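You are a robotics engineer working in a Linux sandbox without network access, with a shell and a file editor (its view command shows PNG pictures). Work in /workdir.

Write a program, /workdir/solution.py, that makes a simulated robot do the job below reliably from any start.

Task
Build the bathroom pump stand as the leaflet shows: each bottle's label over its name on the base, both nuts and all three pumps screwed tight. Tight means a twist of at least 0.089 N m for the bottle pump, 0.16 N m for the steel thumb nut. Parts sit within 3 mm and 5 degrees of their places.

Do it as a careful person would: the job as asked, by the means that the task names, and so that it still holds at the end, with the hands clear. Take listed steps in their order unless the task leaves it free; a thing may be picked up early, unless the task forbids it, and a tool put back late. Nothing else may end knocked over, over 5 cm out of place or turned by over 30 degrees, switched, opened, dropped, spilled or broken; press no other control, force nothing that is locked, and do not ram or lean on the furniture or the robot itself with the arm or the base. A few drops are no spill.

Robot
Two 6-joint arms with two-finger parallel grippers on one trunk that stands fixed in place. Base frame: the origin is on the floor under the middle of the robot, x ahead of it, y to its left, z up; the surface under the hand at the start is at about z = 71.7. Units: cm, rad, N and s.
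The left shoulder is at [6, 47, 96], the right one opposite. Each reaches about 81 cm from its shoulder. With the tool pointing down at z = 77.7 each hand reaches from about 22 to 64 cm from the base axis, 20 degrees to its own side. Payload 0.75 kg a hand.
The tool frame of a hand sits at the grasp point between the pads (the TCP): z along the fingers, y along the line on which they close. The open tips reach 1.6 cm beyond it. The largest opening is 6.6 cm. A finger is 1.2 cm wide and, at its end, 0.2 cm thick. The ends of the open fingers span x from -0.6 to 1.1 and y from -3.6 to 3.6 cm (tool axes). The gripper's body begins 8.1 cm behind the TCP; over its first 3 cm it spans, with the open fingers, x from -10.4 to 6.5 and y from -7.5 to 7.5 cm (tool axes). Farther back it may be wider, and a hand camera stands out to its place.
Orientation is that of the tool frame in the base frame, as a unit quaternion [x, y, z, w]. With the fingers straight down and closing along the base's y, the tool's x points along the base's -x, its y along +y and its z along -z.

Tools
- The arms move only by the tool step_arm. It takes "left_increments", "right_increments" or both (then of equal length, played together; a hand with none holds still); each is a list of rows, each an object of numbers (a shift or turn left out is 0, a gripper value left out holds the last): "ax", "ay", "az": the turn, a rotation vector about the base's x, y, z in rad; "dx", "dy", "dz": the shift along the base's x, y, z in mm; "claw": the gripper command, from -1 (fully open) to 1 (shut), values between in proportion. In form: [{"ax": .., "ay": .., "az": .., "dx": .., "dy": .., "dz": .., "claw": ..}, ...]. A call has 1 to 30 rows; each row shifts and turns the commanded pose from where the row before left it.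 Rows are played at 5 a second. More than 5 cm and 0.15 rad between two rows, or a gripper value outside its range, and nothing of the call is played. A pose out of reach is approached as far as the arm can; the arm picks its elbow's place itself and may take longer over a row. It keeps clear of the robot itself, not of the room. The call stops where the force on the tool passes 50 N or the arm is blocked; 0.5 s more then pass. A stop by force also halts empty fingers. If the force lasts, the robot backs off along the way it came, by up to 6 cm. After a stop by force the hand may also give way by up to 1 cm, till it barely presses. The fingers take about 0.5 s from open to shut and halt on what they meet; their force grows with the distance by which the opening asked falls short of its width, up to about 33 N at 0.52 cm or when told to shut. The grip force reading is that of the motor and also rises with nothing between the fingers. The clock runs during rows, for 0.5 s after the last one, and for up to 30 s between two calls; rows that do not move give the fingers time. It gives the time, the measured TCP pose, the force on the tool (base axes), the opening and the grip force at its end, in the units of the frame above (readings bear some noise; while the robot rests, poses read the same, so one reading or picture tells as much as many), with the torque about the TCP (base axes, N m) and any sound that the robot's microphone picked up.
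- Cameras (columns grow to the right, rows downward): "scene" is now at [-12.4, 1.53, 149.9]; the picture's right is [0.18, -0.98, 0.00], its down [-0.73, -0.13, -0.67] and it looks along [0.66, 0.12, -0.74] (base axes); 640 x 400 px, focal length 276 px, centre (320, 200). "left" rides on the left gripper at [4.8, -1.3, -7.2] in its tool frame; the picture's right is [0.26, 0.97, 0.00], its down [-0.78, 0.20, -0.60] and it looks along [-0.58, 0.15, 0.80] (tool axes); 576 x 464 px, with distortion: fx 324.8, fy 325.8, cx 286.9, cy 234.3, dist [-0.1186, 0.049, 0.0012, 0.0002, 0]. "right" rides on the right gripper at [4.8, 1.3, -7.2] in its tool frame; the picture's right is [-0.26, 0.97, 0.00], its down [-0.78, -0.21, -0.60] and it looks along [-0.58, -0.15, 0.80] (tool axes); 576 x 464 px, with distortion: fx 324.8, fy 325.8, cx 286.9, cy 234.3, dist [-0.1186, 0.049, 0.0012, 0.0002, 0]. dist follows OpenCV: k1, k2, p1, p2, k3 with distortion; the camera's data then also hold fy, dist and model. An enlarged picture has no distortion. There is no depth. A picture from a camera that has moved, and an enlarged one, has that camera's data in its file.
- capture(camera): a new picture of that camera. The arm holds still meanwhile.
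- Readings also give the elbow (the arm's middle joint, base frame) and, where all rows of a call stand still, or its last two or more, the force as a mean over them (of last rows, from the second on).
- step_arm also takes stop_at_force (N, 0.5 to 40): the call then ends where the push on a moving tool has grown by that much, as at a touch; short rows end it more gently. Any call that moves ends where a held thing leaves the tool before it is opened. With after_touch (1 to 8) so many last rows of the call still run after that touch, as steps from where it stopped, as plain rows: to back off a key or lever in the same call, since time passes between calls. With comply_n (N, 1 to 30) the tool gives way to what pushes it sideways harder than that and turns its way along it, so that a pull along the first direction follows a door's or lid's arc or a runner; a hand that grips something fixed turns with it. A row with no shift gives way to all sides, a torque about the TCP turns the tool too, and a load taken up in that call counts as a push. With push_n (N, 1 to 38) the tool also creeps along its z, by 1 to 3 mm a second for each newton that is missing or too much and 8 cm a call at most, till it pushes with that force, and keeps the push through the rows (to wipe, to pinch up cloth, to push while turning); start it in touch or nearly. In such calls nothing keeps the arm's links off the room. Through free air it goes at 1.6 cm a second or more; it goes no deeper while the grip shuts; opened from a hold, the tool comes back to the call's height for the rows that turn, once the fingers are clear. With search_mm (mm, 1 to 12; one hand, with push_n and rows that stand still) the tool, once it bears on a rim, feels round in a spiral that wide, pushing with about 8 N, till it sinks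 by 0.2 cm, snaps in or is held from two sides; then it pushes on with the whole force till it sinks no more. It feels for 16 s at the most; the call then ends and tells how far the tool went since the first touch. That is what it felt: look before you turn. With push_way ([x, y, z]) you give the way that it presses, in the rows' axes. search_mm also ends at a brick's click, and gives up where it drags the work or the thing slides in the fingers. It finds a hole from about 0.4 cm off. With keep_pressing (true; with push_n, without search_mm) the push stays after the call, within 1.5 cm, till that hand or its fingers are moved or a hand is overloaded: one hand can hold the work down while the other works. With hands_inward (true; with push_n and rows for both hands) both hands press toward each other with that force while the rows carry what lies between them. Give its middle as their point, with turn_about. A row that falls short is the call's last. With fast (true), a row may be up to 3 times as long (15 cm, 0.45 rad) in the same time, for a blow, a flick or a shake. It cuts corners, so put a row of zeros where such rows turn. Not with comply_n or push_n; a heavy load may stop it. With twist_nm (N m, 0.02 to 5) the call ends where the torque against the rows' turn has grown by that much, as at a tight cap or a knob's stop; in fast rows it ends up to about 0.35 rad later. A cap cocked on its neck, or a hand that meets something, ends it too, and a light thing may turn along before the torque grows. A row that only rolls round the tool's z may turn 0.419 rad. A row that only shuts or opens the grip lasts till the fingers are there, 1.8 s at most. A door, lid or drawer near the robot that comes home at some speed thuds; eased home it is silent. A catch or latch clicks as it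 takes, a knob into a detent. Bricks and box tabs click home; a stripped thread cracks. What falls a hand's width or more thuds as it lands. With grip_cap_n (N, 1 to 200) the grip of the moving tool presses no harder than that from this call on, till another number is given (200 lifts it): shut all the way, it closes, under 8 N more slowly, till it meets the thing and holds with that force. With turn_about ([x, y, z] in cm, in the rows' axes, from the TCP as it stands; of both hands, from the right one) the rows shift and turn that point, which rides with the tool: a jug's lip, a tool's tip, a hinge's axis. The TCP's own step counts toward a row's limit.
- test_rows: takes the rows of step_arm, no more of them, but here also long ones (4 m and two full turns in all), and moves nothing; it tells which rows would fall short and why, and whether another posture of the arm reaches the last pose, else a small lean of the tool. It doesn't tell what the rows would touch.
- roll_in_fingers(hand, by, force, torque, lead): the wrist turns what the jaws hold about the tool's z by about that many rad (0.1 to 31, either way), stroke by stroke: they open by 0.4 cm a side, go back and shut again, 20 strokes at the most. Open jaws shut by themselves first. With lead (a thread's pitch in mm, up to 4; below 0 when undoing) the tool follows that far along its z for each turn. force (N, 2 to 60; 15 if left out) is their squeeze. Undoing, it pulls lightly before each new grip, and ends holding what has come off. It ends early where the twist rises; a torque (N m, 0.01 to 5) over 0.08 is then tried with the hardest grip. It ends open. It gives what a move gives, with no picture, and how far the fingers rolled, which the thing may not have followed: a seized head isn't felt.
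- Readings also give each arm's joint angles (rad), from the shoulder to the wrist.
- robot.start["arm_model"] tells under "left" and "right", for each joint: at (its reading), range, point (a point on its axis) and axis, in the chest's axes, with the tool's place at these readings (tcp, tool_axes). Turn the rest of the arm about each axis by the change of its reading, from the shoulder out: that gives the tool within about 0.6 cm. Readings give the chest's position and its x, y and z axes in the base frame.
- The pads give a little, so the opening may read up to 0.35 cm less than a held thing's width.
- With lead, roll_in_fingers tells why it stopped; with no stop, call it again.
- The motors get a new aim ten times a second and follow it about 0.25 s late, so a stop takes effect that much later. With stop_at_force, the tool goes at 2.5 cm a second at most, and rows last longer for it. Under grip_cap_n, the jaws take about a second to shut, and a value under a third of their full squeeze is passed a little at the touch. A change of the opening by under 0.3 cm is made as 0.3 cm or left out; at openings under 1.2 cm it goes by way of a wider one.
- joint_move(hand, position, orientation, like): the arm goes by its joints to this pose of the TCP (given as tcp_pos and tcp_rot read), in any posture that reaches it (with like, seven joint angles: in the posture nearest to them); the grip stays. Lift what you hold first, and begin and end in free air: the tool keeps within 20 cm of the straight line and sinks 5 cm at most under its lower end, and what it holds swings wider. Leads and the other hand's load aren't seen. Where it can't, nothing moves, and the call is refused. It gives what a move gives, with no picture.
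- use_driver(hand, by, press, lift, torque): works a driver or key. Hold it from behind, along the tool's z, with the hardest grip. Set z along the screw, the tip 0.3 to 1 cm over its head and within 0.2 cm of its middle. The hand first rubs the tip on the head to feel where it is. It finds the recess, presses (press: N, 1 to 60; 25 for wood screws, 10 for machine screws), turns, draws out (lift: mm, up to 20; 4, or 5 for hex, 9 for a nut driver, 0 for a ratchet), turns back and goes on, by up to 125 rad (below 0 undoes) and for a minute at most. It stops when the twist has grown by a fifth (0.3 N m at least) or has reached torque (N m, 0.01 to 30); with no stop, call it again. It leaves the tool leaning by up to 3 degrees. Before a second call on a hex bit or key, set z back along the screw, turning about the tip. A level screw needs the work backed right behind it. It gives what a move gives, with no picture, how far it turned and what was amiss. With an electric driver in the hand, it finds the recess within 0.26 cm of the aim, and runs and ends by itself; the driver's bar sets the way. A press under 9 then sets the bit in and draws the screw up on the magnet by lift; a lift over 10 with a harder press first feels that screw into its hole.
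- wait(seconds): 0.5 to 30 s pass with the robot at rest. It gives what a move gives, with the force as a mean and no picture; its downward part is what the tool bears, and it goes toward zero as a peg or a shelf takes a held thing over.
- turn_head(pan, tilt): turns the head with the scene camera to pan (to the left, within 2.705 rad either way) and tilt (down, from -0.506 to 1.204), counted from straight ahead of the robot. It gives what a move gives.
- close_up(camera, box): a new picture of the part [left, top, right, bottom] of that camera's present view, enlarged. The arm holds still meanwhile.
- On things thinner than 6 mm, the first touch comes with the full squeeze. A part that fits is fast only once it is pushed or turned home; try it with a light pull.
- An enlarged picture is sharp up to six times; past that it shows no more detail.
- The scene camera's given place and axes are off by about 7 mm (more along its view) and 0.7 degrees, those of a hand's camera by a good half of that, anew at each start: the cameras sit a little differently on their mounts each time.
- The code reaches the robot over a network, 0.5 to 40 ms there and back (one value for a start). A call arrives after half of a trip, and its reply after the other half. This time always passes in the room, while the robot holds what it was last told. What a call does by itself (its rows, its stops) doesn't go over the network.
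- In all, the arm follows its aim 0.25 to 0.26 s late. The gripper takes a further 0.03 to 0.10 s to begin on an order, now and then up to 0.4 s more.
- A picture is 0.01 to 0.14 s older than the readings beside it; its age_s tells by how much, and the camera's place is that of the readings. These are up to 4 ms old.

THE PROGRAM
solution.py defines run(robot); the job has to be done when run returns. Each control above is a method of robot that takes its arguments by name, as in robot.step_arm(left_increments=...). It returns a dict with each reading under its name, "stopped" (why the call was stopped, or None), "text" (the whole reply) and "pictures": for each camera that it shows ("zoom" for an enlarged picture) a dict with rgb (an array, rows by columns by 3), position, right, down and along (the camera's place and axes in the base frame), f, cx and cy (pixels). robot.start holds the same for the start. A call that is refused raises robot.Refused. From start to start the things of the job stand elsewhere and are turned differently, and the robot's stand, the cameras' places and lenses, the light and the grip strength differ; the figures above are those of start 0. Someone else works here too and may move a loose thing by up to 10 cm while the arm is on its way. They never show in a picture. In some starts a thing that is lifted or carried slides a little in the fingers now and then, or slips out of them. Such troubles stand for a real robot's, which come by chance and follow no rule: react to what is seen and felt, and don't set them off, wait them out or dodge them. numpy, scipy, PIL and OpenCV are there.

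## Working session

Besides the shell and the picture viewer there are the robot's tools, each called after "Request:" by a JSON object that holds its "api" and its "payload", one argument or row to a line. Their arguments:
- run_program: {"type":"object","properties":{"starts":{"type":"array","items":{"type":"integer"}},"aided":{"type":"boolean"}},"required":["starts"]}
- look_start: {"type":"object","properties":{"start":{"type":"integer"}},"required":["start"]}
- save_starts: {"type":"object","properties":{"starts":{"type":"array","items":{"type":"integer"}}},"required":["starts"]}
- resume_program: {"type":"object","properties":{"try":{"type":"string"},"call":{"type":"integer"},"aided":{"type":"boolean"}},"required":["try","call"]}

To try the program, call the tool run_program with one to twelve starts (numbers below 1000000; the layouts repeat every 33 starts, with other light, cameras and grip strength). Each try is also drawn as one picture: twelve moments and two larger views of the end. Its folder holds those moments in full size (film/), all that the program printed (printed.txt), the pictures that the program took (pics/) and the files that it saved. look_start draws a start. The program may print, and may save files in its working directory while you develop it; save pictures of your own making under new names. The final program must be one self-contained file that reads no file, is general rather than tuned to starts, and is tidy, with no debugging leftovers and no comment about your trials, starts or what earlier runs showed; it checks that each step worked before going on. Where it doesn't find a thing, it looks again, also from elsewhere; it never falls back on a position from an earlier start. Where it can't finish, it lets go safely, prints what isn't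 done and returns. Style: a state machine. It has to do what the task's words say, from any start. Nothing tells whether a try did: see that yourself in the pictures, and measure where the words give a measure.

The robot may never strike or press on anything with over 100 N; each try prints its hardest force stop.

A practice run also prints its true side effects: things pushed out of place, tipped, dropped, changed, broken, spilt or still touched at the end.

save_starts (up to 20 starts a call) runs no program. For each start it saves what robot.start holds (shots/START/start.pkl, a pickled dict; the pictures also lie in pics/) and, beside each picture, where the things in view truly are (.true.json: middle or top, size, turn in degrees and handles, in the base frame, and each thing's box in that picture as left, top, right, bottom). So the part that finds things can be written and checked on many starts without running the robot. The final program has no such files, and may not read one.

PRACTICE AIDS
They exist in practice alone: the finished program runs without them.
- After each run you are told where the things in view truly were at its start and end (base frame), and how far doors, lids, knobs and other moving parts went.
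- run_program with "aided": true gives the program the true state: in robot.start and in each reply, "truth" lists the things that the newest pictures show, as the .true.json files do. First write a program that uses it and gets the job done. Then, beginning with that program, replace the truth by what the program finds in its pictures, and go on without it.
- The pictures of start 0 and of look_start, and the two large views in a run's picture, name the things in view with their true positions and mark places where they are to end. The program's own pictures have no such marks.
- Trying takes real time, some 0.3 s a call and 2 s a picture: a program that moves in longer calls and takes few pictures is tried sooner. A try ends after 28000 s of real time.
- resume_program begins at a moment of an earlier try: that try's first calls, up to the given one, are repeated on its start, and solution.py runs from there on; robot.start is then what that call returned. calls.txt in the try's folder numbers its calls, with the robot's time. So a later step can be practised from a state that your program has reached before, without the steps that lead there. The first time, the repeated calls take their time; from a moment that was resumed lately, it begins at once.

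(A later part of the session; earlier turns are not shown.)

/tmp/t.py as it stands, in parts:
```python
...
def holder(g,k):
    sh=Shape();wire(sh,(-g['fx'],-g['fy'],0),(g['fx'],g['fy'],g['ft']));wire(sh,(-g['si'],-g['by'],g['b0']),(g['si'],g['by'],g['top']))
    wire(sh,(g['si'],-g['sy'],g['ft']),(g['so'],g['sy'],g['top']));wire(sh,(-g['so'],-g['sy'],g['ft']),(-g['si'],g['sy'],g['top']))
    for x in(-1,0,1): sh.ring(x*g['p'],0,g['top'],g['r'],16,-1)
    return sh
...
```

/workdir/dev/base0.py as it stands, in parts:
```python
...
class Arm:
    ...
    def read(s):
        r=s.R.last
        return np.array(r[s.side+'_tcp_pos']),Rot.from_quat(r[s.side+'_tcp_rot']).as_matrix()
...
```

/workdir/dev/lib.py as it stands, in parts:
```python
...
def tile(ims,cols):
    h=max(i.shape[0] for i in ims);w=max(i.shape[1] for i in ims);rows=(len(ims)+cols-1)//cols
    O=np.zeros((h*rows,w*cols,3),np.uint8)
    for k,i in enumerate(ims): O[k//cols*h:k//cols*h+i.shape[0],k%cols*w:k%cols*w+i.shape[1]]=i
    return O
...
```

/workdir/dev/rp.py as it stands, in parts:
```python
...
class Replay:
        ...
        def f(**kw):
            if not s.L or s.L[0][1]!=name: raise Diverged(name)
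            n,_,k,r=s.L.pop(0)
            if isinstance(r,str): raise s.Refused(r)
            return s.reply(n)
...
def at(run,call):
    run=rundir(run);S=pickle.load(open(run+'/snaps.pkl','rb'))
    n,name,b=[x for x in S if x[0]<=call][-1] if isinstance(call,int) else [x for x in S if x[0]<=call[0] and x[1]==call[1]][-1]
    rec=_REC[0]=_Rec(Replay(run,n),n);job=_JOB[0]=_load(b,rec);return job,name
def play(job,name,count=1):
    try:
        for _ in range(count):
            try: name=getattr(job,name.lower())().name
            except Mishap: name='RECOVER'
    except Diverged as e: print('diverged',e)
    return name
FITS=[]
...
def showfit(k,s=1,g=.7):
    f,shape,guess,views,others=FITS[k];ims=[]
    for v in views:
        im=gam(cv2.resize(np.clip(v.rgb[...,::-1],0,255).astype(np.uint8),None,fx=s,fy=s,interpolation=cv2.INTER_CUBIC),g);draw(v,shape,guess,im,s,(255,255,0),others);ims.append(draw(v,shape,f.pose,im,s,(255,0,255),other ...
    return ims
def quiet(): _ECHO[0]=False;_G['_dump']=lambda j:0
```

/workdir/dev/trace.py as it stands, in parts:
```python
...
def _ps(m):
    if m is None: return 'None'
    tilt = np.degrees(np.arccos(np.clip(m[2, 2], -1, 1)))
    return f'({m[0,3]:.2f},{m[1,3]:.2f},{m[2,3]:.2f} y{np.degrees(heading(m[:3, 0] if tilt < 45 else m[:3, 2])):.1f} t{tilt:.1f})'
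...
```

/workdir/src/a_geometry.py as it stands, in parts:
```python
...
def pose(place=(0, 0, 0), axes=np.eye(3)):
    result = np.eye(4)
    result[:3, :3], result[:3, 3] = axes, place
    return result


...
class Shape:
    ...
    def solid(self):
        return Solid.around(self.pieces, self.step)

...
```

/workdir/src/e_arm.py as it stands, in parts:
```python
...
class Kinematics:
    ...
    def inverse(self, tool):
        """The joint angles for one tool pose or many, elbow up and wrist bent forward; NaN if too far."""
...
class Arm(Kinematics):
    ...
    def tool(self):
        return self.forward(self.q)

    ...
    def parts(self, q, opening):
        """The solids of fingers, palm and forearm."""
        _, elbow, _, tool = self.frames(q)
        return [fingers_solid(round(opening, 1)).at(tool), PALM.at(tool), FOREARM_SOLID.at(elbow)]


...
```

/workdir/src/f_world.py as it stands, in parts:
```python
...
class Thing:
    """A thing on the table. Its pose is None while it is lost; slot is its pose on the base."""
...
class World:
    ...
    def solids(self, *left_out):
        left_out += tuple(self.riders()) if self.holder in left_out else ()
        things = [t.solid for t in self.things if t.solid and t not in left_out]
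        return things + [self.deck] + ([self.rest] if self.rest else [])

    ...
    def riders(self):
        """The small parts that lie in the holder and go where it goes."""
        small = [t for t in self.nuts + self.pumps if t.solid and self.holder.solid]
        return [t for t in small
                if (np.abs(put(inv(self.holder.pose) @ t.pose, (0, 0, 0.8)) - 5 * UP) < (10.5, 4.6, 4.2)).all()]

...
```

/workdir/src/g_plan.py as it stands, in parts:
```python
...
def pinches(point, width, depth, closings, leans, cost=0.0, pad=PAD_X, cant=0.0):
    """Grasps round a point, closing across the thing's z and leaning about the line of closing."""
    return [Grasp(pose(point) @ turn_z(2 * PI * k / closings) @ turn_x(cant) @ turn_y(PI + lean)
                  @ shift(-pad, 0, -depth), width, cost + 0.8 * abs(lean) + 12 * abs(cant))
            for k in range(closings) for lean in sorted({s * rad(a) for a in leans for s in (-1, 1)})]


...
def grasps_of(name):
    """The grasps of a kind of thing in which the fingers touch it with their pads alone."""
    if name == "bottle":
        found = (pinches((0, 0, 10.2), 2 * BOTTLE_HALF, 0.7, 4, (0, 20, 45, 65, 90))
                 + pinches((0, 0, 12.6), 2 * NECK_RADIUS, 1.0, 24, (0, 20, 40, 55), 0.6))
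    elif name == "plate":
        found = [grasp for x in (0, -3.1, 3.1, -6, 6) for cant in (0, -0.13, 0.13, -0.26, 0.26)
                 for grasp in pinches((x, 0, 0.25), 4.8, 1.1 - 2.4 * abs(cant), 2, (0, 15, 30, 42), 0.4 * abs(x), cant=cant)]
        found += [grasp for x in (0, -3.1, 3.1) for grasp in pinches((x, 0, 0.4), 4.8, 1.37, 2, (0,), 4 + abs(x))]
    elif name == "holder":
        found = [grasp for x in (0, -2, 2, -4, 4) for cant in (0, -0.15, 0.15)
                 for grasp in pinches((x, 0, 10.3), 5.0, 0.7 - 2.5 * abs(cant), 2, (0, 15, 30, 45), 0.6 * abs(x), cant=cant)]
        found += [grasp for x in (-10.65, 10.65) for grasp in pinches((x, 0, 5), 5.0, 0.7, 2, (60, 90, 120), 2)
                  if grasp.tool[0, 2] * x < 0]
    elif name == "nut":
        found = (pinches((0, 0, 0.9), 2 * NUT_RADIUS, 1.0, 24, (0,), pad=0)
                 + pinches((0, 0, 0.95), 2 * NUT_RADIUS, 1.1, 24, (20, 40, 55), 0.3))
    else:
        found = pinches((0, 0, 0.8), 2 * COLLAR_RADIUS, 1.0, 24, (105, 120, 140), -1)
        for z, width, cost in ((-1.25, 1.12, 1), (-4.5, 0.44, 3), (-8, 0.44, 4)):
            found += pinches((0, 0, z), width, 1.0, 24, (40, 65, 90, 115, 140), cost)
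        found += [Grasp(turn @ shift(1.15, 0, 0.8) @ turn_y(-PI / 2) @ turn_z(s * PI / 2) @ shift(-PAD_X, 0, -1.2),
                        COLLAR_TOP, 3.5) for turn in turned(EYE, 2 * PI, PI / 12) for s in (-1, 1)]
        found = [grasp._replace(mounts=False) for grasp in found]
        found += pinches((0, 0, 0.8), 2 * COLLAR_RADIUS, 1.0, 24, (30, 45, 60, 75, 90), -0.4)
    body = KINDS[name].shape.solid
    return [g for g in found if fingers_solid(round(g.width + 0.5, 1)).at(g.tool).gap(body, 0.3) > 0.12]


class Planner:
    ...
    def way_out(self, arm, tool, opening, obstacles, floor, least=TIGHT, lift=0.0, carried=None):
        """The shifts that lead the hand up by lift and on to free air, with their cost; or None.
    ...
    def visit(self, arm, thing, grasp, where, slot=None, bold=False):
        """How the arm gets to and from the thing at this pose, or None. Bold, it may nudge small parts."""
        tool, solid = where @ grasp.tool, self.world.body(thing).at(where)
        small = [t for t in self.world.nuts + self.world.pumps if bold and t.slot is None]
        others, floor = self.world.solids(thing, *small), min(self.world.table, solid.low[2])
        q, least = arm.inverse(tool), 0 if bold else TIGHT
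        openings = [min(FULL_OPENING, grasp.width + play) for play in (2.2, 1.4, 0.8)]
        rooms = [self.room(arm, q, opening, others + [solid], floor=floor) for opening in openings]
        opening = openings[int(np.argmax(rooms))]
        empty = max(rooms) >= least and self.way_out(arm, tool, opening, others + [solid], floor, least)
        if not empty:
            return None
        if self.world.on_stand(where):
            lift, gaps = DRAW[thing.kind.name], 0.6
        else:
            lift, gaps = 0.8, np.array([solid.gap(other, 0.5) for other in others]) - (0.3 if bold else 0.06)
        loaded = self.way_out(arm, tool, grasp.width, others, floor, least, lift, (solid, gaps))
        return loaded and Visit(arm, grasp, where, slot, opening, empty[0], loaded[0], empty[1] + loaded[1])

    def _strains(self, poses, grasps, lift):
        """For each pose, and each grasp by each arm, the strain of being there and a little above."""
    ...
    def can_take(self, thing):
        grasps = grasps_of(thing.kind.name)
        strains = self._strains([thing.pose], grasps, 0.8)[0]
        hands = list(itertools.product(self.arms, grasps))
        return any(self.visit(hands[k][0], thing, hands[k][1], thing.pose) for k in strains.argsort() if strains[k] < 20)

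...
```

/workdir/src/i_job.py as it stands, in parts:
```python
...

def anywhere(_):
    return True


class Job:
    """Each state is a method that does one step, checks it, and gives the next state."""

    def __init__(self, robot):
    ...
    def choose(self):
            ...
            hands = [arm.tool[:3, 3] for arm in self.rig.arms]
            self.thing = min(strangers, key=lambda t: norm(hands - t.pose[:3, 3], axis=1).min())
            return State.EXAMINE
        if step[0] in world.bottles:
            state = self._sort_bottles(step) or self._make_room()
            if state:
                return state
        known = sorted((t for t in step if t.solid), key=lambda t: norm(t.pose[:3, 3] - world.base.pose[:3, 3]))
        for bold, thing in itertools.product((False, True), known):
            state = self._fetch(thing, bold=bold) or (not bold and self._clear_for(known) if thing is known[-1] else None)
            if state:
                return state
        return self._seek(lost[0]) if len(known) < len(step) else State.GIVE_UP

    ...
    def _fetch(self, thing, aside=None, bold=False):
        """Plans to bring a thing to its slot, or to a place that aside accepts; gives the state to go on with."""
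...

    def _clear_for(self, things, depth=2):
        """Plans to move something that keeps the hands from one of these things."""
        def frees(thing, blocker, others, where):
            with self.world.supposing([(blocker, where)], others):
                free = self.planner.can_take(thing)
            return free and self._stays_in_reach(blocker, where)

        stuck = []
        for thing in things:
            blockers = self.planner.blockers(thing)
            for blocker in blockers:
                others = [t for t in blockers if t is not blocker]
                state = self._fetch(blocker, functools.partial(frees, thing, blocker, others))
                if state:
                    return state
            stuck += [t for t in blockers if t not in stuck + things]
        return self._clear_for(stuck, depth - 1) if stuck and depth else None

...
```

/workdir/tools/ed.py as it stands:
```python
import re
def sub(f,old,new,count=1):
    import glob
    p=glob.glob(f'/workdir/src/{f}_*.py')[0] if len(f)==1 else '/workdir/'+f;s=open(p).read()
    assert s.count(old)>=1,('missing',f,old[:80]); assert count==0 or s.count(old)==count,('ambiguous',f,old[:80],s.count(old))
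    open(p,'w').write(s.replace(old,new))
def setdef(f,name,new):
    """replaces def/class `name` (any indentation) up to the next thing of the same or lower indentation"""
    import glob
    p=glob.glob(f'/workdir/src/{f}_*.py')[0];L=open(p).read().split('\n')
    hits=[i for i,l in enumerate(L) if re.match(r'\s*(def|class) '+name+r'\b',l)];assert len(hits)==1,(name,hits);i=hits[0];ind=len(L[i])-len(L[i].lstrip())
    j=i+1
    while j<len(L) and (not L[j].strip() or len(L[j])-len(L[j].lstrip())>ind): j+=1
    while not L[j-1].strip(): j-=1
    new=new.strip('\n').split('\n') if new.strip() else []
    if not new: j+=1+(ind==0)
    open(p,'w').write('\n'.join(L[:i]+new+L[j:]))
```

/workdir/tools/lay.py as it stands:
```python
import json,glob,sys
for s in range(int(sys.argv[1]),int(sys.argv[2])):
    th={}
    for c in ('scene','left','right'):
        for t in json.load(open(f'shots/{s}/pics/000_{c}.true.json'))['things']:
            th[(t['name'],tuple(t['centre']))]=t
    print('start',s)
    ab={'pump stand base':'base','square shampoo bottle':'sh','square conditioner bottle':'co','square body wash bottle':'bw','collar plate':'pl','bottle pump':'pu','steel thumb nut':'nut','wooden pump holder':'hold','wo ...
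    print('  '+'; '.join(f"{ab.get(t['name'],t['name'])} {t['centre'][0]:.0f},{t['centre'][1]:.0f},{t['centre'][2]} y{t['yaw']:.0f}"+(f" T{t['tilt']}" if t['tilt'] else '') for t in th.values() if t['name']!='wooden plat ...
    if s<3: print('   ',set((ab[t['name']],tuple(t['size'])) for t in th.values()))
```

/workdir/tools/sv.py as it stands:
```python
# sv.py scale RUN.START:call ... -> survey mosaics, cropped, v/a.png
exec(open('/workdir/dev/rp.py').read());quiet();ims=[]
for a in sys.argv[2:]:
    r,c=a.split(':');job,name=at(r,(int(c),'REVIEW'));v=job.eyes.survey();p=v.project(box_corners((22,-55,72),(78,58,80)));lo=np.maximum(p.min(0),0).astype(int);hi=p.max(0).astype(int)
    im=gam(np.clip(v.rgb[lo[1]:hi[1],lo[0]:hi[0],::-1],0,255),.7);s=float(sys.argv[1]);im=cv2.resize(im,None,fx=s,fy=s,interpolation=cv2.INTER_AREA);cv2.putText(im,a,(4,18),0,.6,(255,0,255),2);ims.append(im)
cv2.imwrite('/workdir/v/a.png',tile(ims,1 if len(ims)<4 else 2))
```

View /workdir/v/a.png

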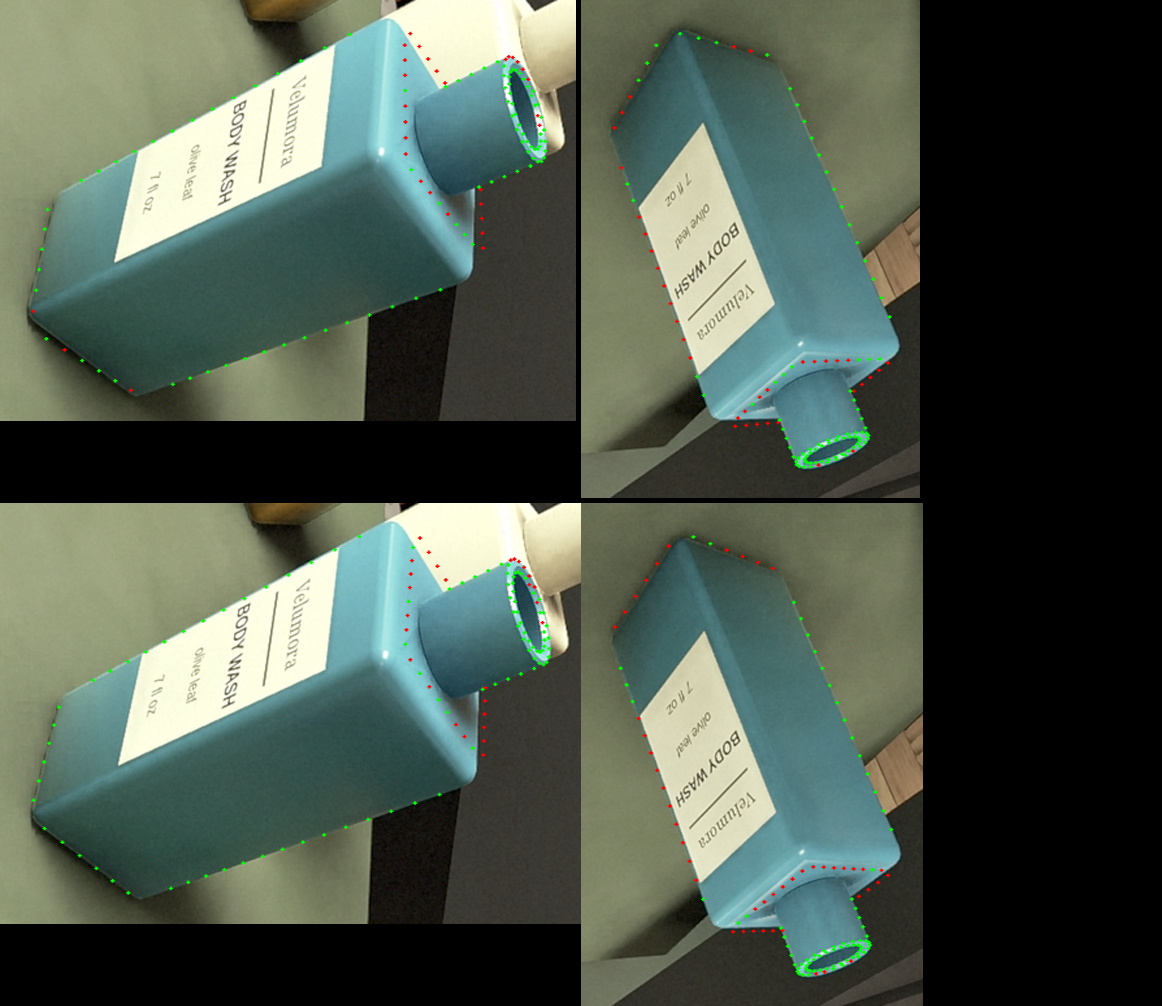

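```bash
cd /workdir && python3 tools/sv.py 0.85 33.15:65 33.7:65 33.14:65 && echo ok
```

```text
ok
```

View /workdir/v/a.png

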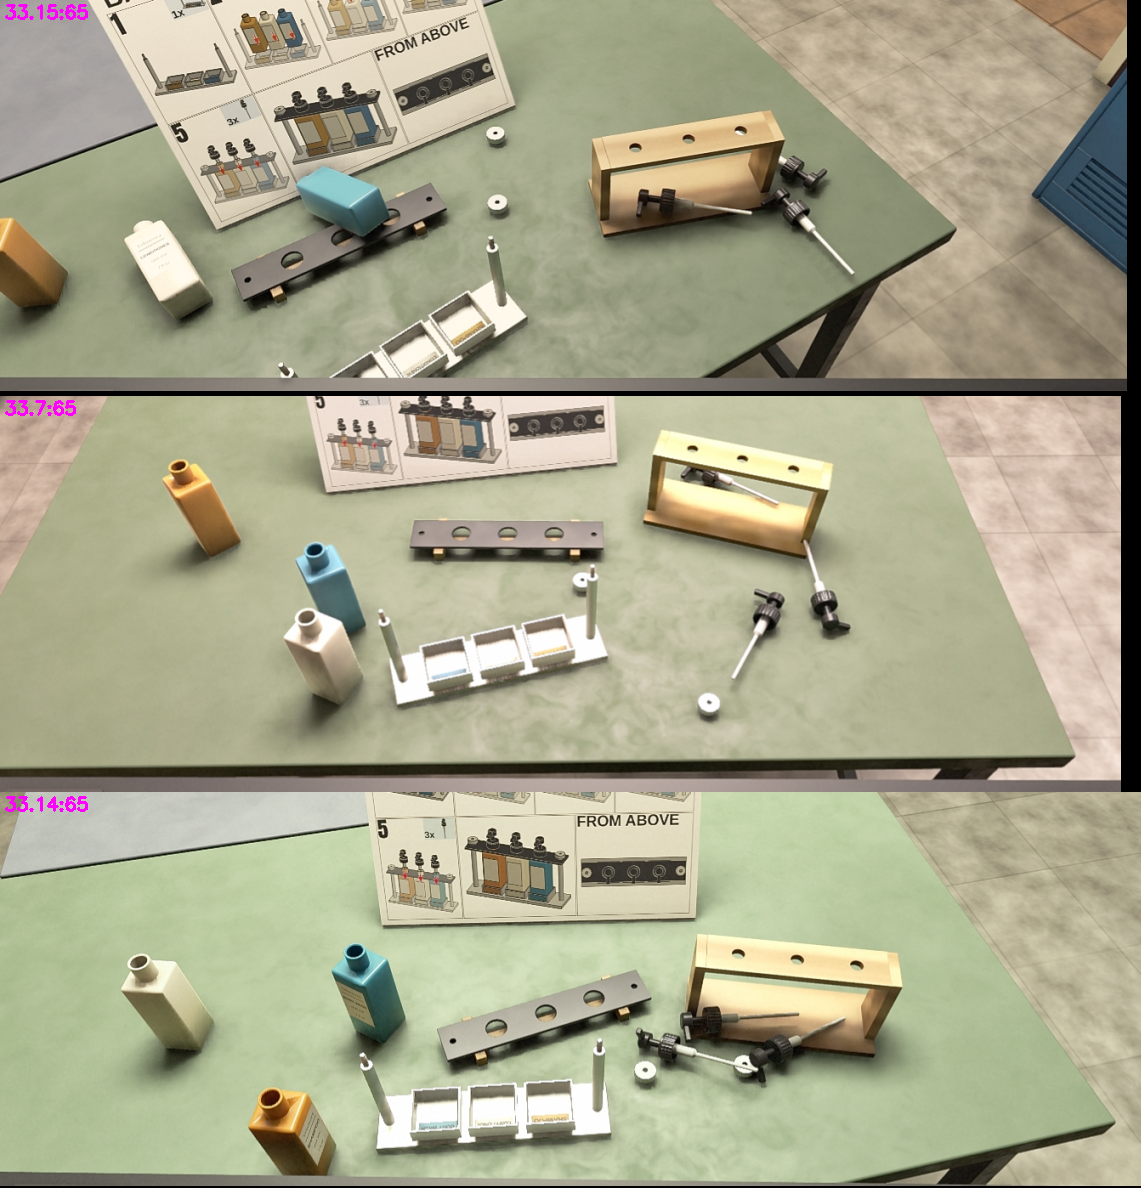

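```bash
cd /workdir && cat >> dev/rp.py <<'E'
Thing.caught=False
def why(job,t,v=0):
    P,W=job.planner,job.world;G=grasps_of(t.kind.name);hands=list(itertools.product(P.arms,G));c=P._strains([t.pose],G,.8)[0];names={id(x.solid):x.name for x in W.things};names[id(W.deck)]='deck';names[id(W.rest)]='rest';C=collections.Counter();best=(-9,)
    for k in np.flatnonzero(np.isfinite(c)):
        A,g=hands[k];T=t.pose@g.tool;q=A.inverse(T);op=g.width+.8;fl=min(W.table,t.solid.low[2])
        r=min([(p.gap(o,2)-m,n,names[id(o)]) for p,m,n in zip(A.parts(q,op),(0,.6,.8),'fpa') for o in W.solids()]+[(p.low[2]-m-fl,n,'table') for p,m,n in zip(A.parts(q,op),(0,.6,.8),'fpa')])
        if r[0]<TIGHT: k=r[1]+':'+r[2];best=max(best,(round(float(r[0]),2),)+r[1:])
        elif not P.way_out(A,T,op,W.solids(),fl): k='empty'
        elif not P.visit(A,t,g,t.pose): k='loaded'
        else: k='ok'
        C[k]+=1
        if v: print(A.side,g.width,g.tool[:3,3],T[:3,2],T[:3,0],k,round(r[0],2))
    return dict(C),best
E
cat > /tmp/a.py <<'E'
exec(open('/workdir/dev/rp.py').read());quiet()
job,name=at('33.15',(233,'CHOOSE'));W=job.world;t=W.bottles[0];print(why(job,t,1));print([(o.name,round(t.solid.gap(o.solid,5),2)) for o in W.things if o.solid and o is not t and t.solid.gap(o.solid,5)<5],_ps(W.leaflet.pose),t.pose)
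job,name=at('33.7',(5000,'GIVE_UP'));W=job.world;t=W.holder;print(why(job,t),_ps(t.pose));print([(o.name,round(t.solid.gap(o.solid,5),2),_ps(o.pose)) for o in W.things if o.solid and o is not t and t.solid.gap(o.solid,5)<5],W.riders(),why(job,W.pumps[2]), job.planner.can_take(t))
E
python3 /tmp/a.py;python3 tools/lay.py 15 16 | head -2
```

```text
left 4.6 [-0.7   0.   10.55] [-0.29 -0.15 -0.94] [-0.55 -0.78  0.3 ] p:leaflet -4.33
left 4.6 [-0.49  0.   10.81] [-0.5  -0.46 -0.73] [-0.38 -0.64  0.67] p:leaflet -7.49
left 4.6 [-0.78  0.   10.18] [-0.5  -0.46 -0.73] [ 0.38  0.64 -0.67] p:leaflet -4.57
left 4.6 [-0.7   0.    9.85] [-0.29 -0.15 -0.94] [ 0.55  0.78 -0.3 ] p:leaflet -0.93
left 2.32 [-0.88  0.51 12.89] [-0.21 -0.8  -0.56] [ 0.53  0.39 -0.75] p:leaflet -6.22
left 2.32 [-0.99  0.26 12.89] [-0.38 -0.69 -0.61] [ 0.41  0.46 -0.79] p:leaflet -6.52
left 2.32 [-1.02  0.   12.89] [-0.56 -0.57 -0.6 ] [ 0.29  0.55 -0.78] p:leaflet -7.3
({'p:leaflet': 7}, (-0.93, 'p', 'leaflet'))
[('leaflet', np.float64(1.48)), ('plate', np.float64(-0.04))] (64.13,33.86,70.66 y-58.6 t0.5) [[-0.29 -0.78  0.55 42.3 ]
 [-0.15  0.61  0.78 25.03]
 [-0.94  0.15 -0.3  76.89]
 [ 0.    0.    0.    1.  ]]
({'p:holder': 23, 'loaded': 55, 'empty': 1, 'p:table': 1}, (-0.04, 'p', 'holder')) (63.05,-21.12,72.02 y73.6 t0.1)
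[('pump', np.float64(0.16), '(69.82,-19.58,73.37 y55.8 t89.9)')] [] ({'p:holder': 30}, (-1.54, 'p', 'holder')) False
start 15
  base 25,19,78.1 y128; sh 35,64,77.9 y-173; co 37,50,73.5 y-50 T90; bw 46,31,74.9 y-149 T107; pl 41,30,73.0 y-59; pu 45,-13,73.5 y169 T90; pu 42,-27,72.6 y165 T89; pu 55,-25,72.6 y-45 T90; nut 47,11,71.9 y114; nut 59,12,71.9 y-106; leaf 62,33,84.4 y-59; hold 49,-12,76.6 y-78
```

```bash
cd /workdir && python3 - <<'E'
exec(open('/workdir/tools/ed.py').read())
sub('g','''24, (0, 20, 40, 55), 0.6))
''','''24, (0, 20, 40, 55), 0.6))
        found += [grasp._replace(mounts=False) for z, cost in ((6, 1), (2.5, 2))
                  for grasp in pinches((0, 0, z), 2 * BOTTLE_HALF, 0.7, 4, (45, 65, 90, 115, 135), cost)]
''')
sub('g','''            lift, gaps = DRAW[thing.kind.name], 0.6
        else:
            lift, gaps = 0.8, np.array([solid.gap(other, 0.5) for other in others]) - (0.3 if bold else 0.06)
        loaded = self.way_out(arm, tool, grasp.width, others, floor, least, lift, (solid, gaps))
        return loaded and Visit(arm, grasp, where, slot, opening, empty[0], loaded[0], empty[1] + loaded[1])
''','''            lifts, gaps = [DRAW[thing.kind.name]], 0.6
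        else:
            lifts, gaps = [0.8, 0], np.array([solid.gap(other, 0.5) for other in others]) - (0.3 if bold else 0.06)
        for extra, lift in enumerate(lifts):
            loaded = self.way_out(arm, tool, grasp.width, others, floor, least, lift, (solid, gaps))
            if loaded:
                return Visit(arm, grasp, where, slot, opening, empty[0], loaded[0], empty[1] + loaded[1] + extra)
        return None
''')
sub('i','''        for bold, thing in itertools.product((False, True), known):
            state = self._fetch(thing, bold=bold) or (not bold and self._clear_for(known) if thing is known[-1] else None)
            if state:
''','''        for bold in (False, True):
            state = first(self._fetch(thing, bold=bold) for thing in known) or self._clear_for(known, bold)
            if state:
''')
sub('i','def _clear_for(self, things, depth=2):','def _clear_for(self, things, bold=False, depth=2):')
sub('i','functools.partial(frees, thing, blocker, others))','functools.partial(frees, thing, blocker, others), bold)')
sub('i','self._clear_for(stuck, depth - 1)','self._clear_for(stuck, bold, depth - 1)')
sub('i','''def anywhere(_):
    return True
''','''def anywhere(_):
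    return True


def first(results):
    return next(filter(None, results), None)
''')
E
cat > /tmp/a.py <<'E'
exec(open('/workdir/dev/rp.py').read());quiet();_ECHO[0]=True
job,name=at('33.15',(233,'CHOOSE'));job.given_up=False;print(play(job,name))
job,name=at('33.7',(5000,'GIVE_UP'));job.given_up=False;print(play(job,'CHOOSE'))
E
python3 /tmp/a.py; grep -E 'examine pump|!!' runs/033_start14/trace.txt | cut -c1-130 | tail -32
```

```text
 233      0 CHOOSE -
 233      0  route body l w4.6 t19 o2.0 c0.2 @42,25 -> l w4.6 t0 o2.0 c0.2 @34,50 
GRASP
 947      0 CHOOSE -
 947      0  route pump2 None 
 947      0  blockers pump2: ['holder'] 
 947      0  route holder aside None cpu3
 947      0  blockers holder: ['pump2'] cpu3
 947      0  route pump2 aside None 
 947      0  blockers pump2: ['holder'] 
 947      0  route holder aside None cpu3
 947      0  route pump2 bold None 
 947      0  blockers pump2: ['holder'] 
 947      0  route holder aside bold r w5.0 t15 o1.6 c0.3 @63,-21 -> r w5.0 t15 o1.6 c0.3 @41,-16 
GRASP
  75    113  examine pump0 (37.99,-10.36,74.35 y65.2 t100.5) ERR[-0.56 -0.26  0.02] y-21 t100 w0.00 frontTrue 
 102    151  examine pump2 None  w0.00 frontTrue 
 102    151 !! EXAMINE pump2 Mishap("the pump isn't where it was thought") @ examine
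 123    173  examine pump1 None  w0.00 frontTrue 
 123    173 !! EXAMINE pump1 Mishap("the pump isn't where it was thought") @ examine
 173    218  examine pump1 (38.15,-22.82,74.61 y120.5 t84.0) ERR[-0.63 -0.23 -0.2 ] y-143 t84 w0.00 frontTrue 
 312    364  examine pump0 (33.13,-49.37,73.89 y-89.3 t89.2) ERR[-0.94 -0.06 -0.32] y-179 t90 w0.00 frontTrue 
 316    369  examine pump1 (38.20,-22.84,74.52 y120.5 t83.9) ERR[-0.58 -0.25 -0.3 ] y-143 t84 w0.00 frontTrue 
 500    575  examine pump1 (60.75,-40.49,74.01 y-124.5 t89.6) ERR[-0.78 -0.43 -0.22] y-34 t90 w0.00 frontTrue 
 969   1043 !! TURN pump0 Mishap('stopped in row 3 (right hand): the held thing left the tool; the commanded pose is now the measu
1104   1210  examine pump2 None  w0.00 frontTrue 
1104   1210 !! EXAMINE pump2 Mishap("the pump isn't where it was thought") @ examine
1145   1273  examine pump2 None  w0.00 frontTrue 
1145   1273 !! EXAMINE pump2 Mishap("the pump isn't where it was thought") @ examine
1160   1290  examine pump2 None  w0.00 frontTrue 
1160   1290 !! EXAMINE pump2 Mishap("the pump isn't where it was thought") @ examine
1183   1308  examine pump2 None  w0.00 frontTrue 
1183   1308 !! EXAMINE pump2 Mishap("the pump isn't where it was thought") @ examine
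1206   1343  examine pump2 None  w0.00 frontTrue 
1206   1343 !! EXAMINE pump2 Mishap("the pump isn't where it was thought") @ examine
```

```bash
cd /workdir && cat > /tmp/a.py <<'E'
exec(open('/workdir/dev/rp.py').read());quiet()
job,name=at('33.7',(5000,'GIVE_UP'));W=job.world;print(why(job,W.holder));print([round(W.holder.solid.at(pose(np.array(d)*k)).gap(W.pumps[2].solid,2),2) for d in((0,0,1),(-.75,-.33,.57)) for k in(0,.4,.8,1.6)])
ims=[]
for n in (1101,1142,1157):
    FITS.clear();job,name=at('33.14',(n,'EXAMINE'));t=job.thing;print(n,_ps(t.pose));play(job,name);L=[(i,f) for i,f in enumerate(FITS) if f[1] is PUMP_SKETCH];i,f=max(L,key=lambda x:x[1][0].quality);print('  ',f[0].quality,f[0].count,_ps(f[0].pose),[(x['centre'],x['yaw'],x['tilt']) for x in _REC[0].truth if x['name']=='bottle pump']);ims+=showfit(i,.62)
cv2.imwrite('/workdir/v/a.png',tile(ims[::2]+ims[1::2],3))
E
python3 /tmp/a.py
```

```text
({'p:holder': 23, 'loaded': 55, 'empty': 1, 'p:table': 1}, (-0.04, 'p', 'holder'))
[np.float64(0.16), np.float64(-0.04), np.float64(-0.29), np.float64(0.04), np.float64(0.16), np.float64(0.21), np.float64(0.05), np.float64(-0.26)]
1101 (59.24,-4.63,74.89 y91.7 t90.8)
   0.2948717948717949 156 (59.22,-4.70,74.50 y96.2 t82.9) [([30.7, 10.6, 82.9], 98.0, 0), ([31.2, 4.4, 82.9], 95.0, 0), ([42.0, -18.0, 75.0], -175.0, 90)]
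1142 (58.48,5.60,74.83 y90.5 t92.2)
   0.4607329842931937 191 (58.50,4.12,75.73 y95.0 t85.5) [([30.7, 10.6, 82.9], 98.0, 0), ([31.2, 4.4, 82.9], 95.0, 0), ([42.0, -18.0, 75.0], -175.0, 90)]
1157 (58.13,6.96,75.57 y89.8 t93.2)
   0.24607329842931938 191 (58.40,6.83,75.57 y88.1 t99.0) [([30.7, 10.6, 82.9], 98.0, 0), ([31.2, 4.4, 82.9], 95.0, 0), ([42.0, -18.0, 75.0], -175.0, 90)]
```

View /workdir/v/a.png

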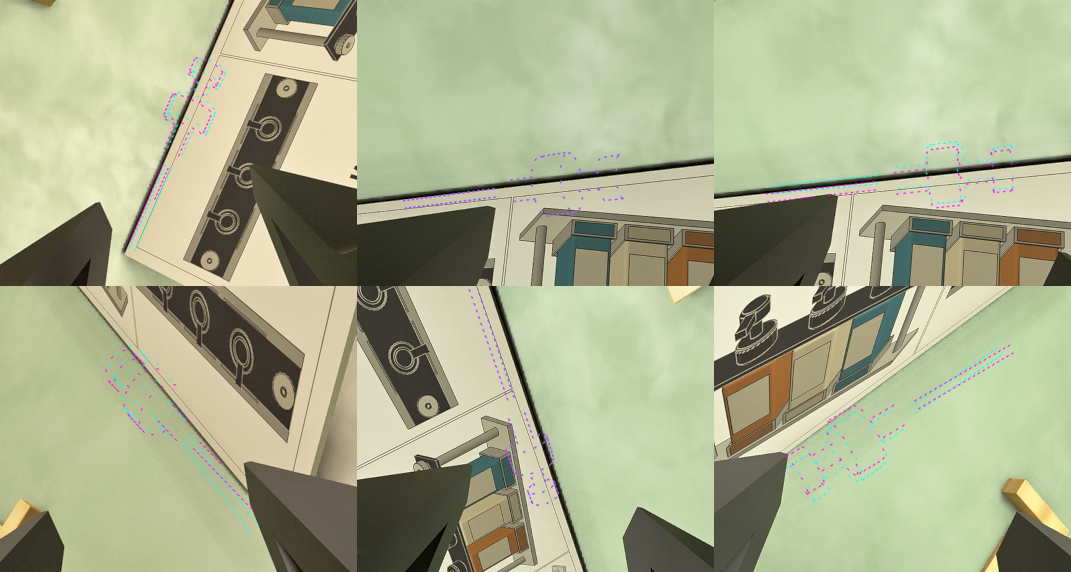

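```bash
cd /workdir && wc -l src/*.py && ls runs | tail -20
```

```text
   266 src/a_geometry.py
   172 src/b_parts.py
   180 src/c_view.py
   117 src/d_search.py
   356 src/e_arm.py
   227 src/f_world.py
   363 src/g_plan.py
   530 src/h_eyes.py
   503 src/i_job.py
  2714 total
033_start13
033_start14
033_start15
033_start16
033_start2
033_start4
033_start6
033_start7
033_start8
033_start9
034_start1
034_start11
034_start17
034_start18
034_start2
034_start4
034_start6
034_start8
035_start0
036_start0
```

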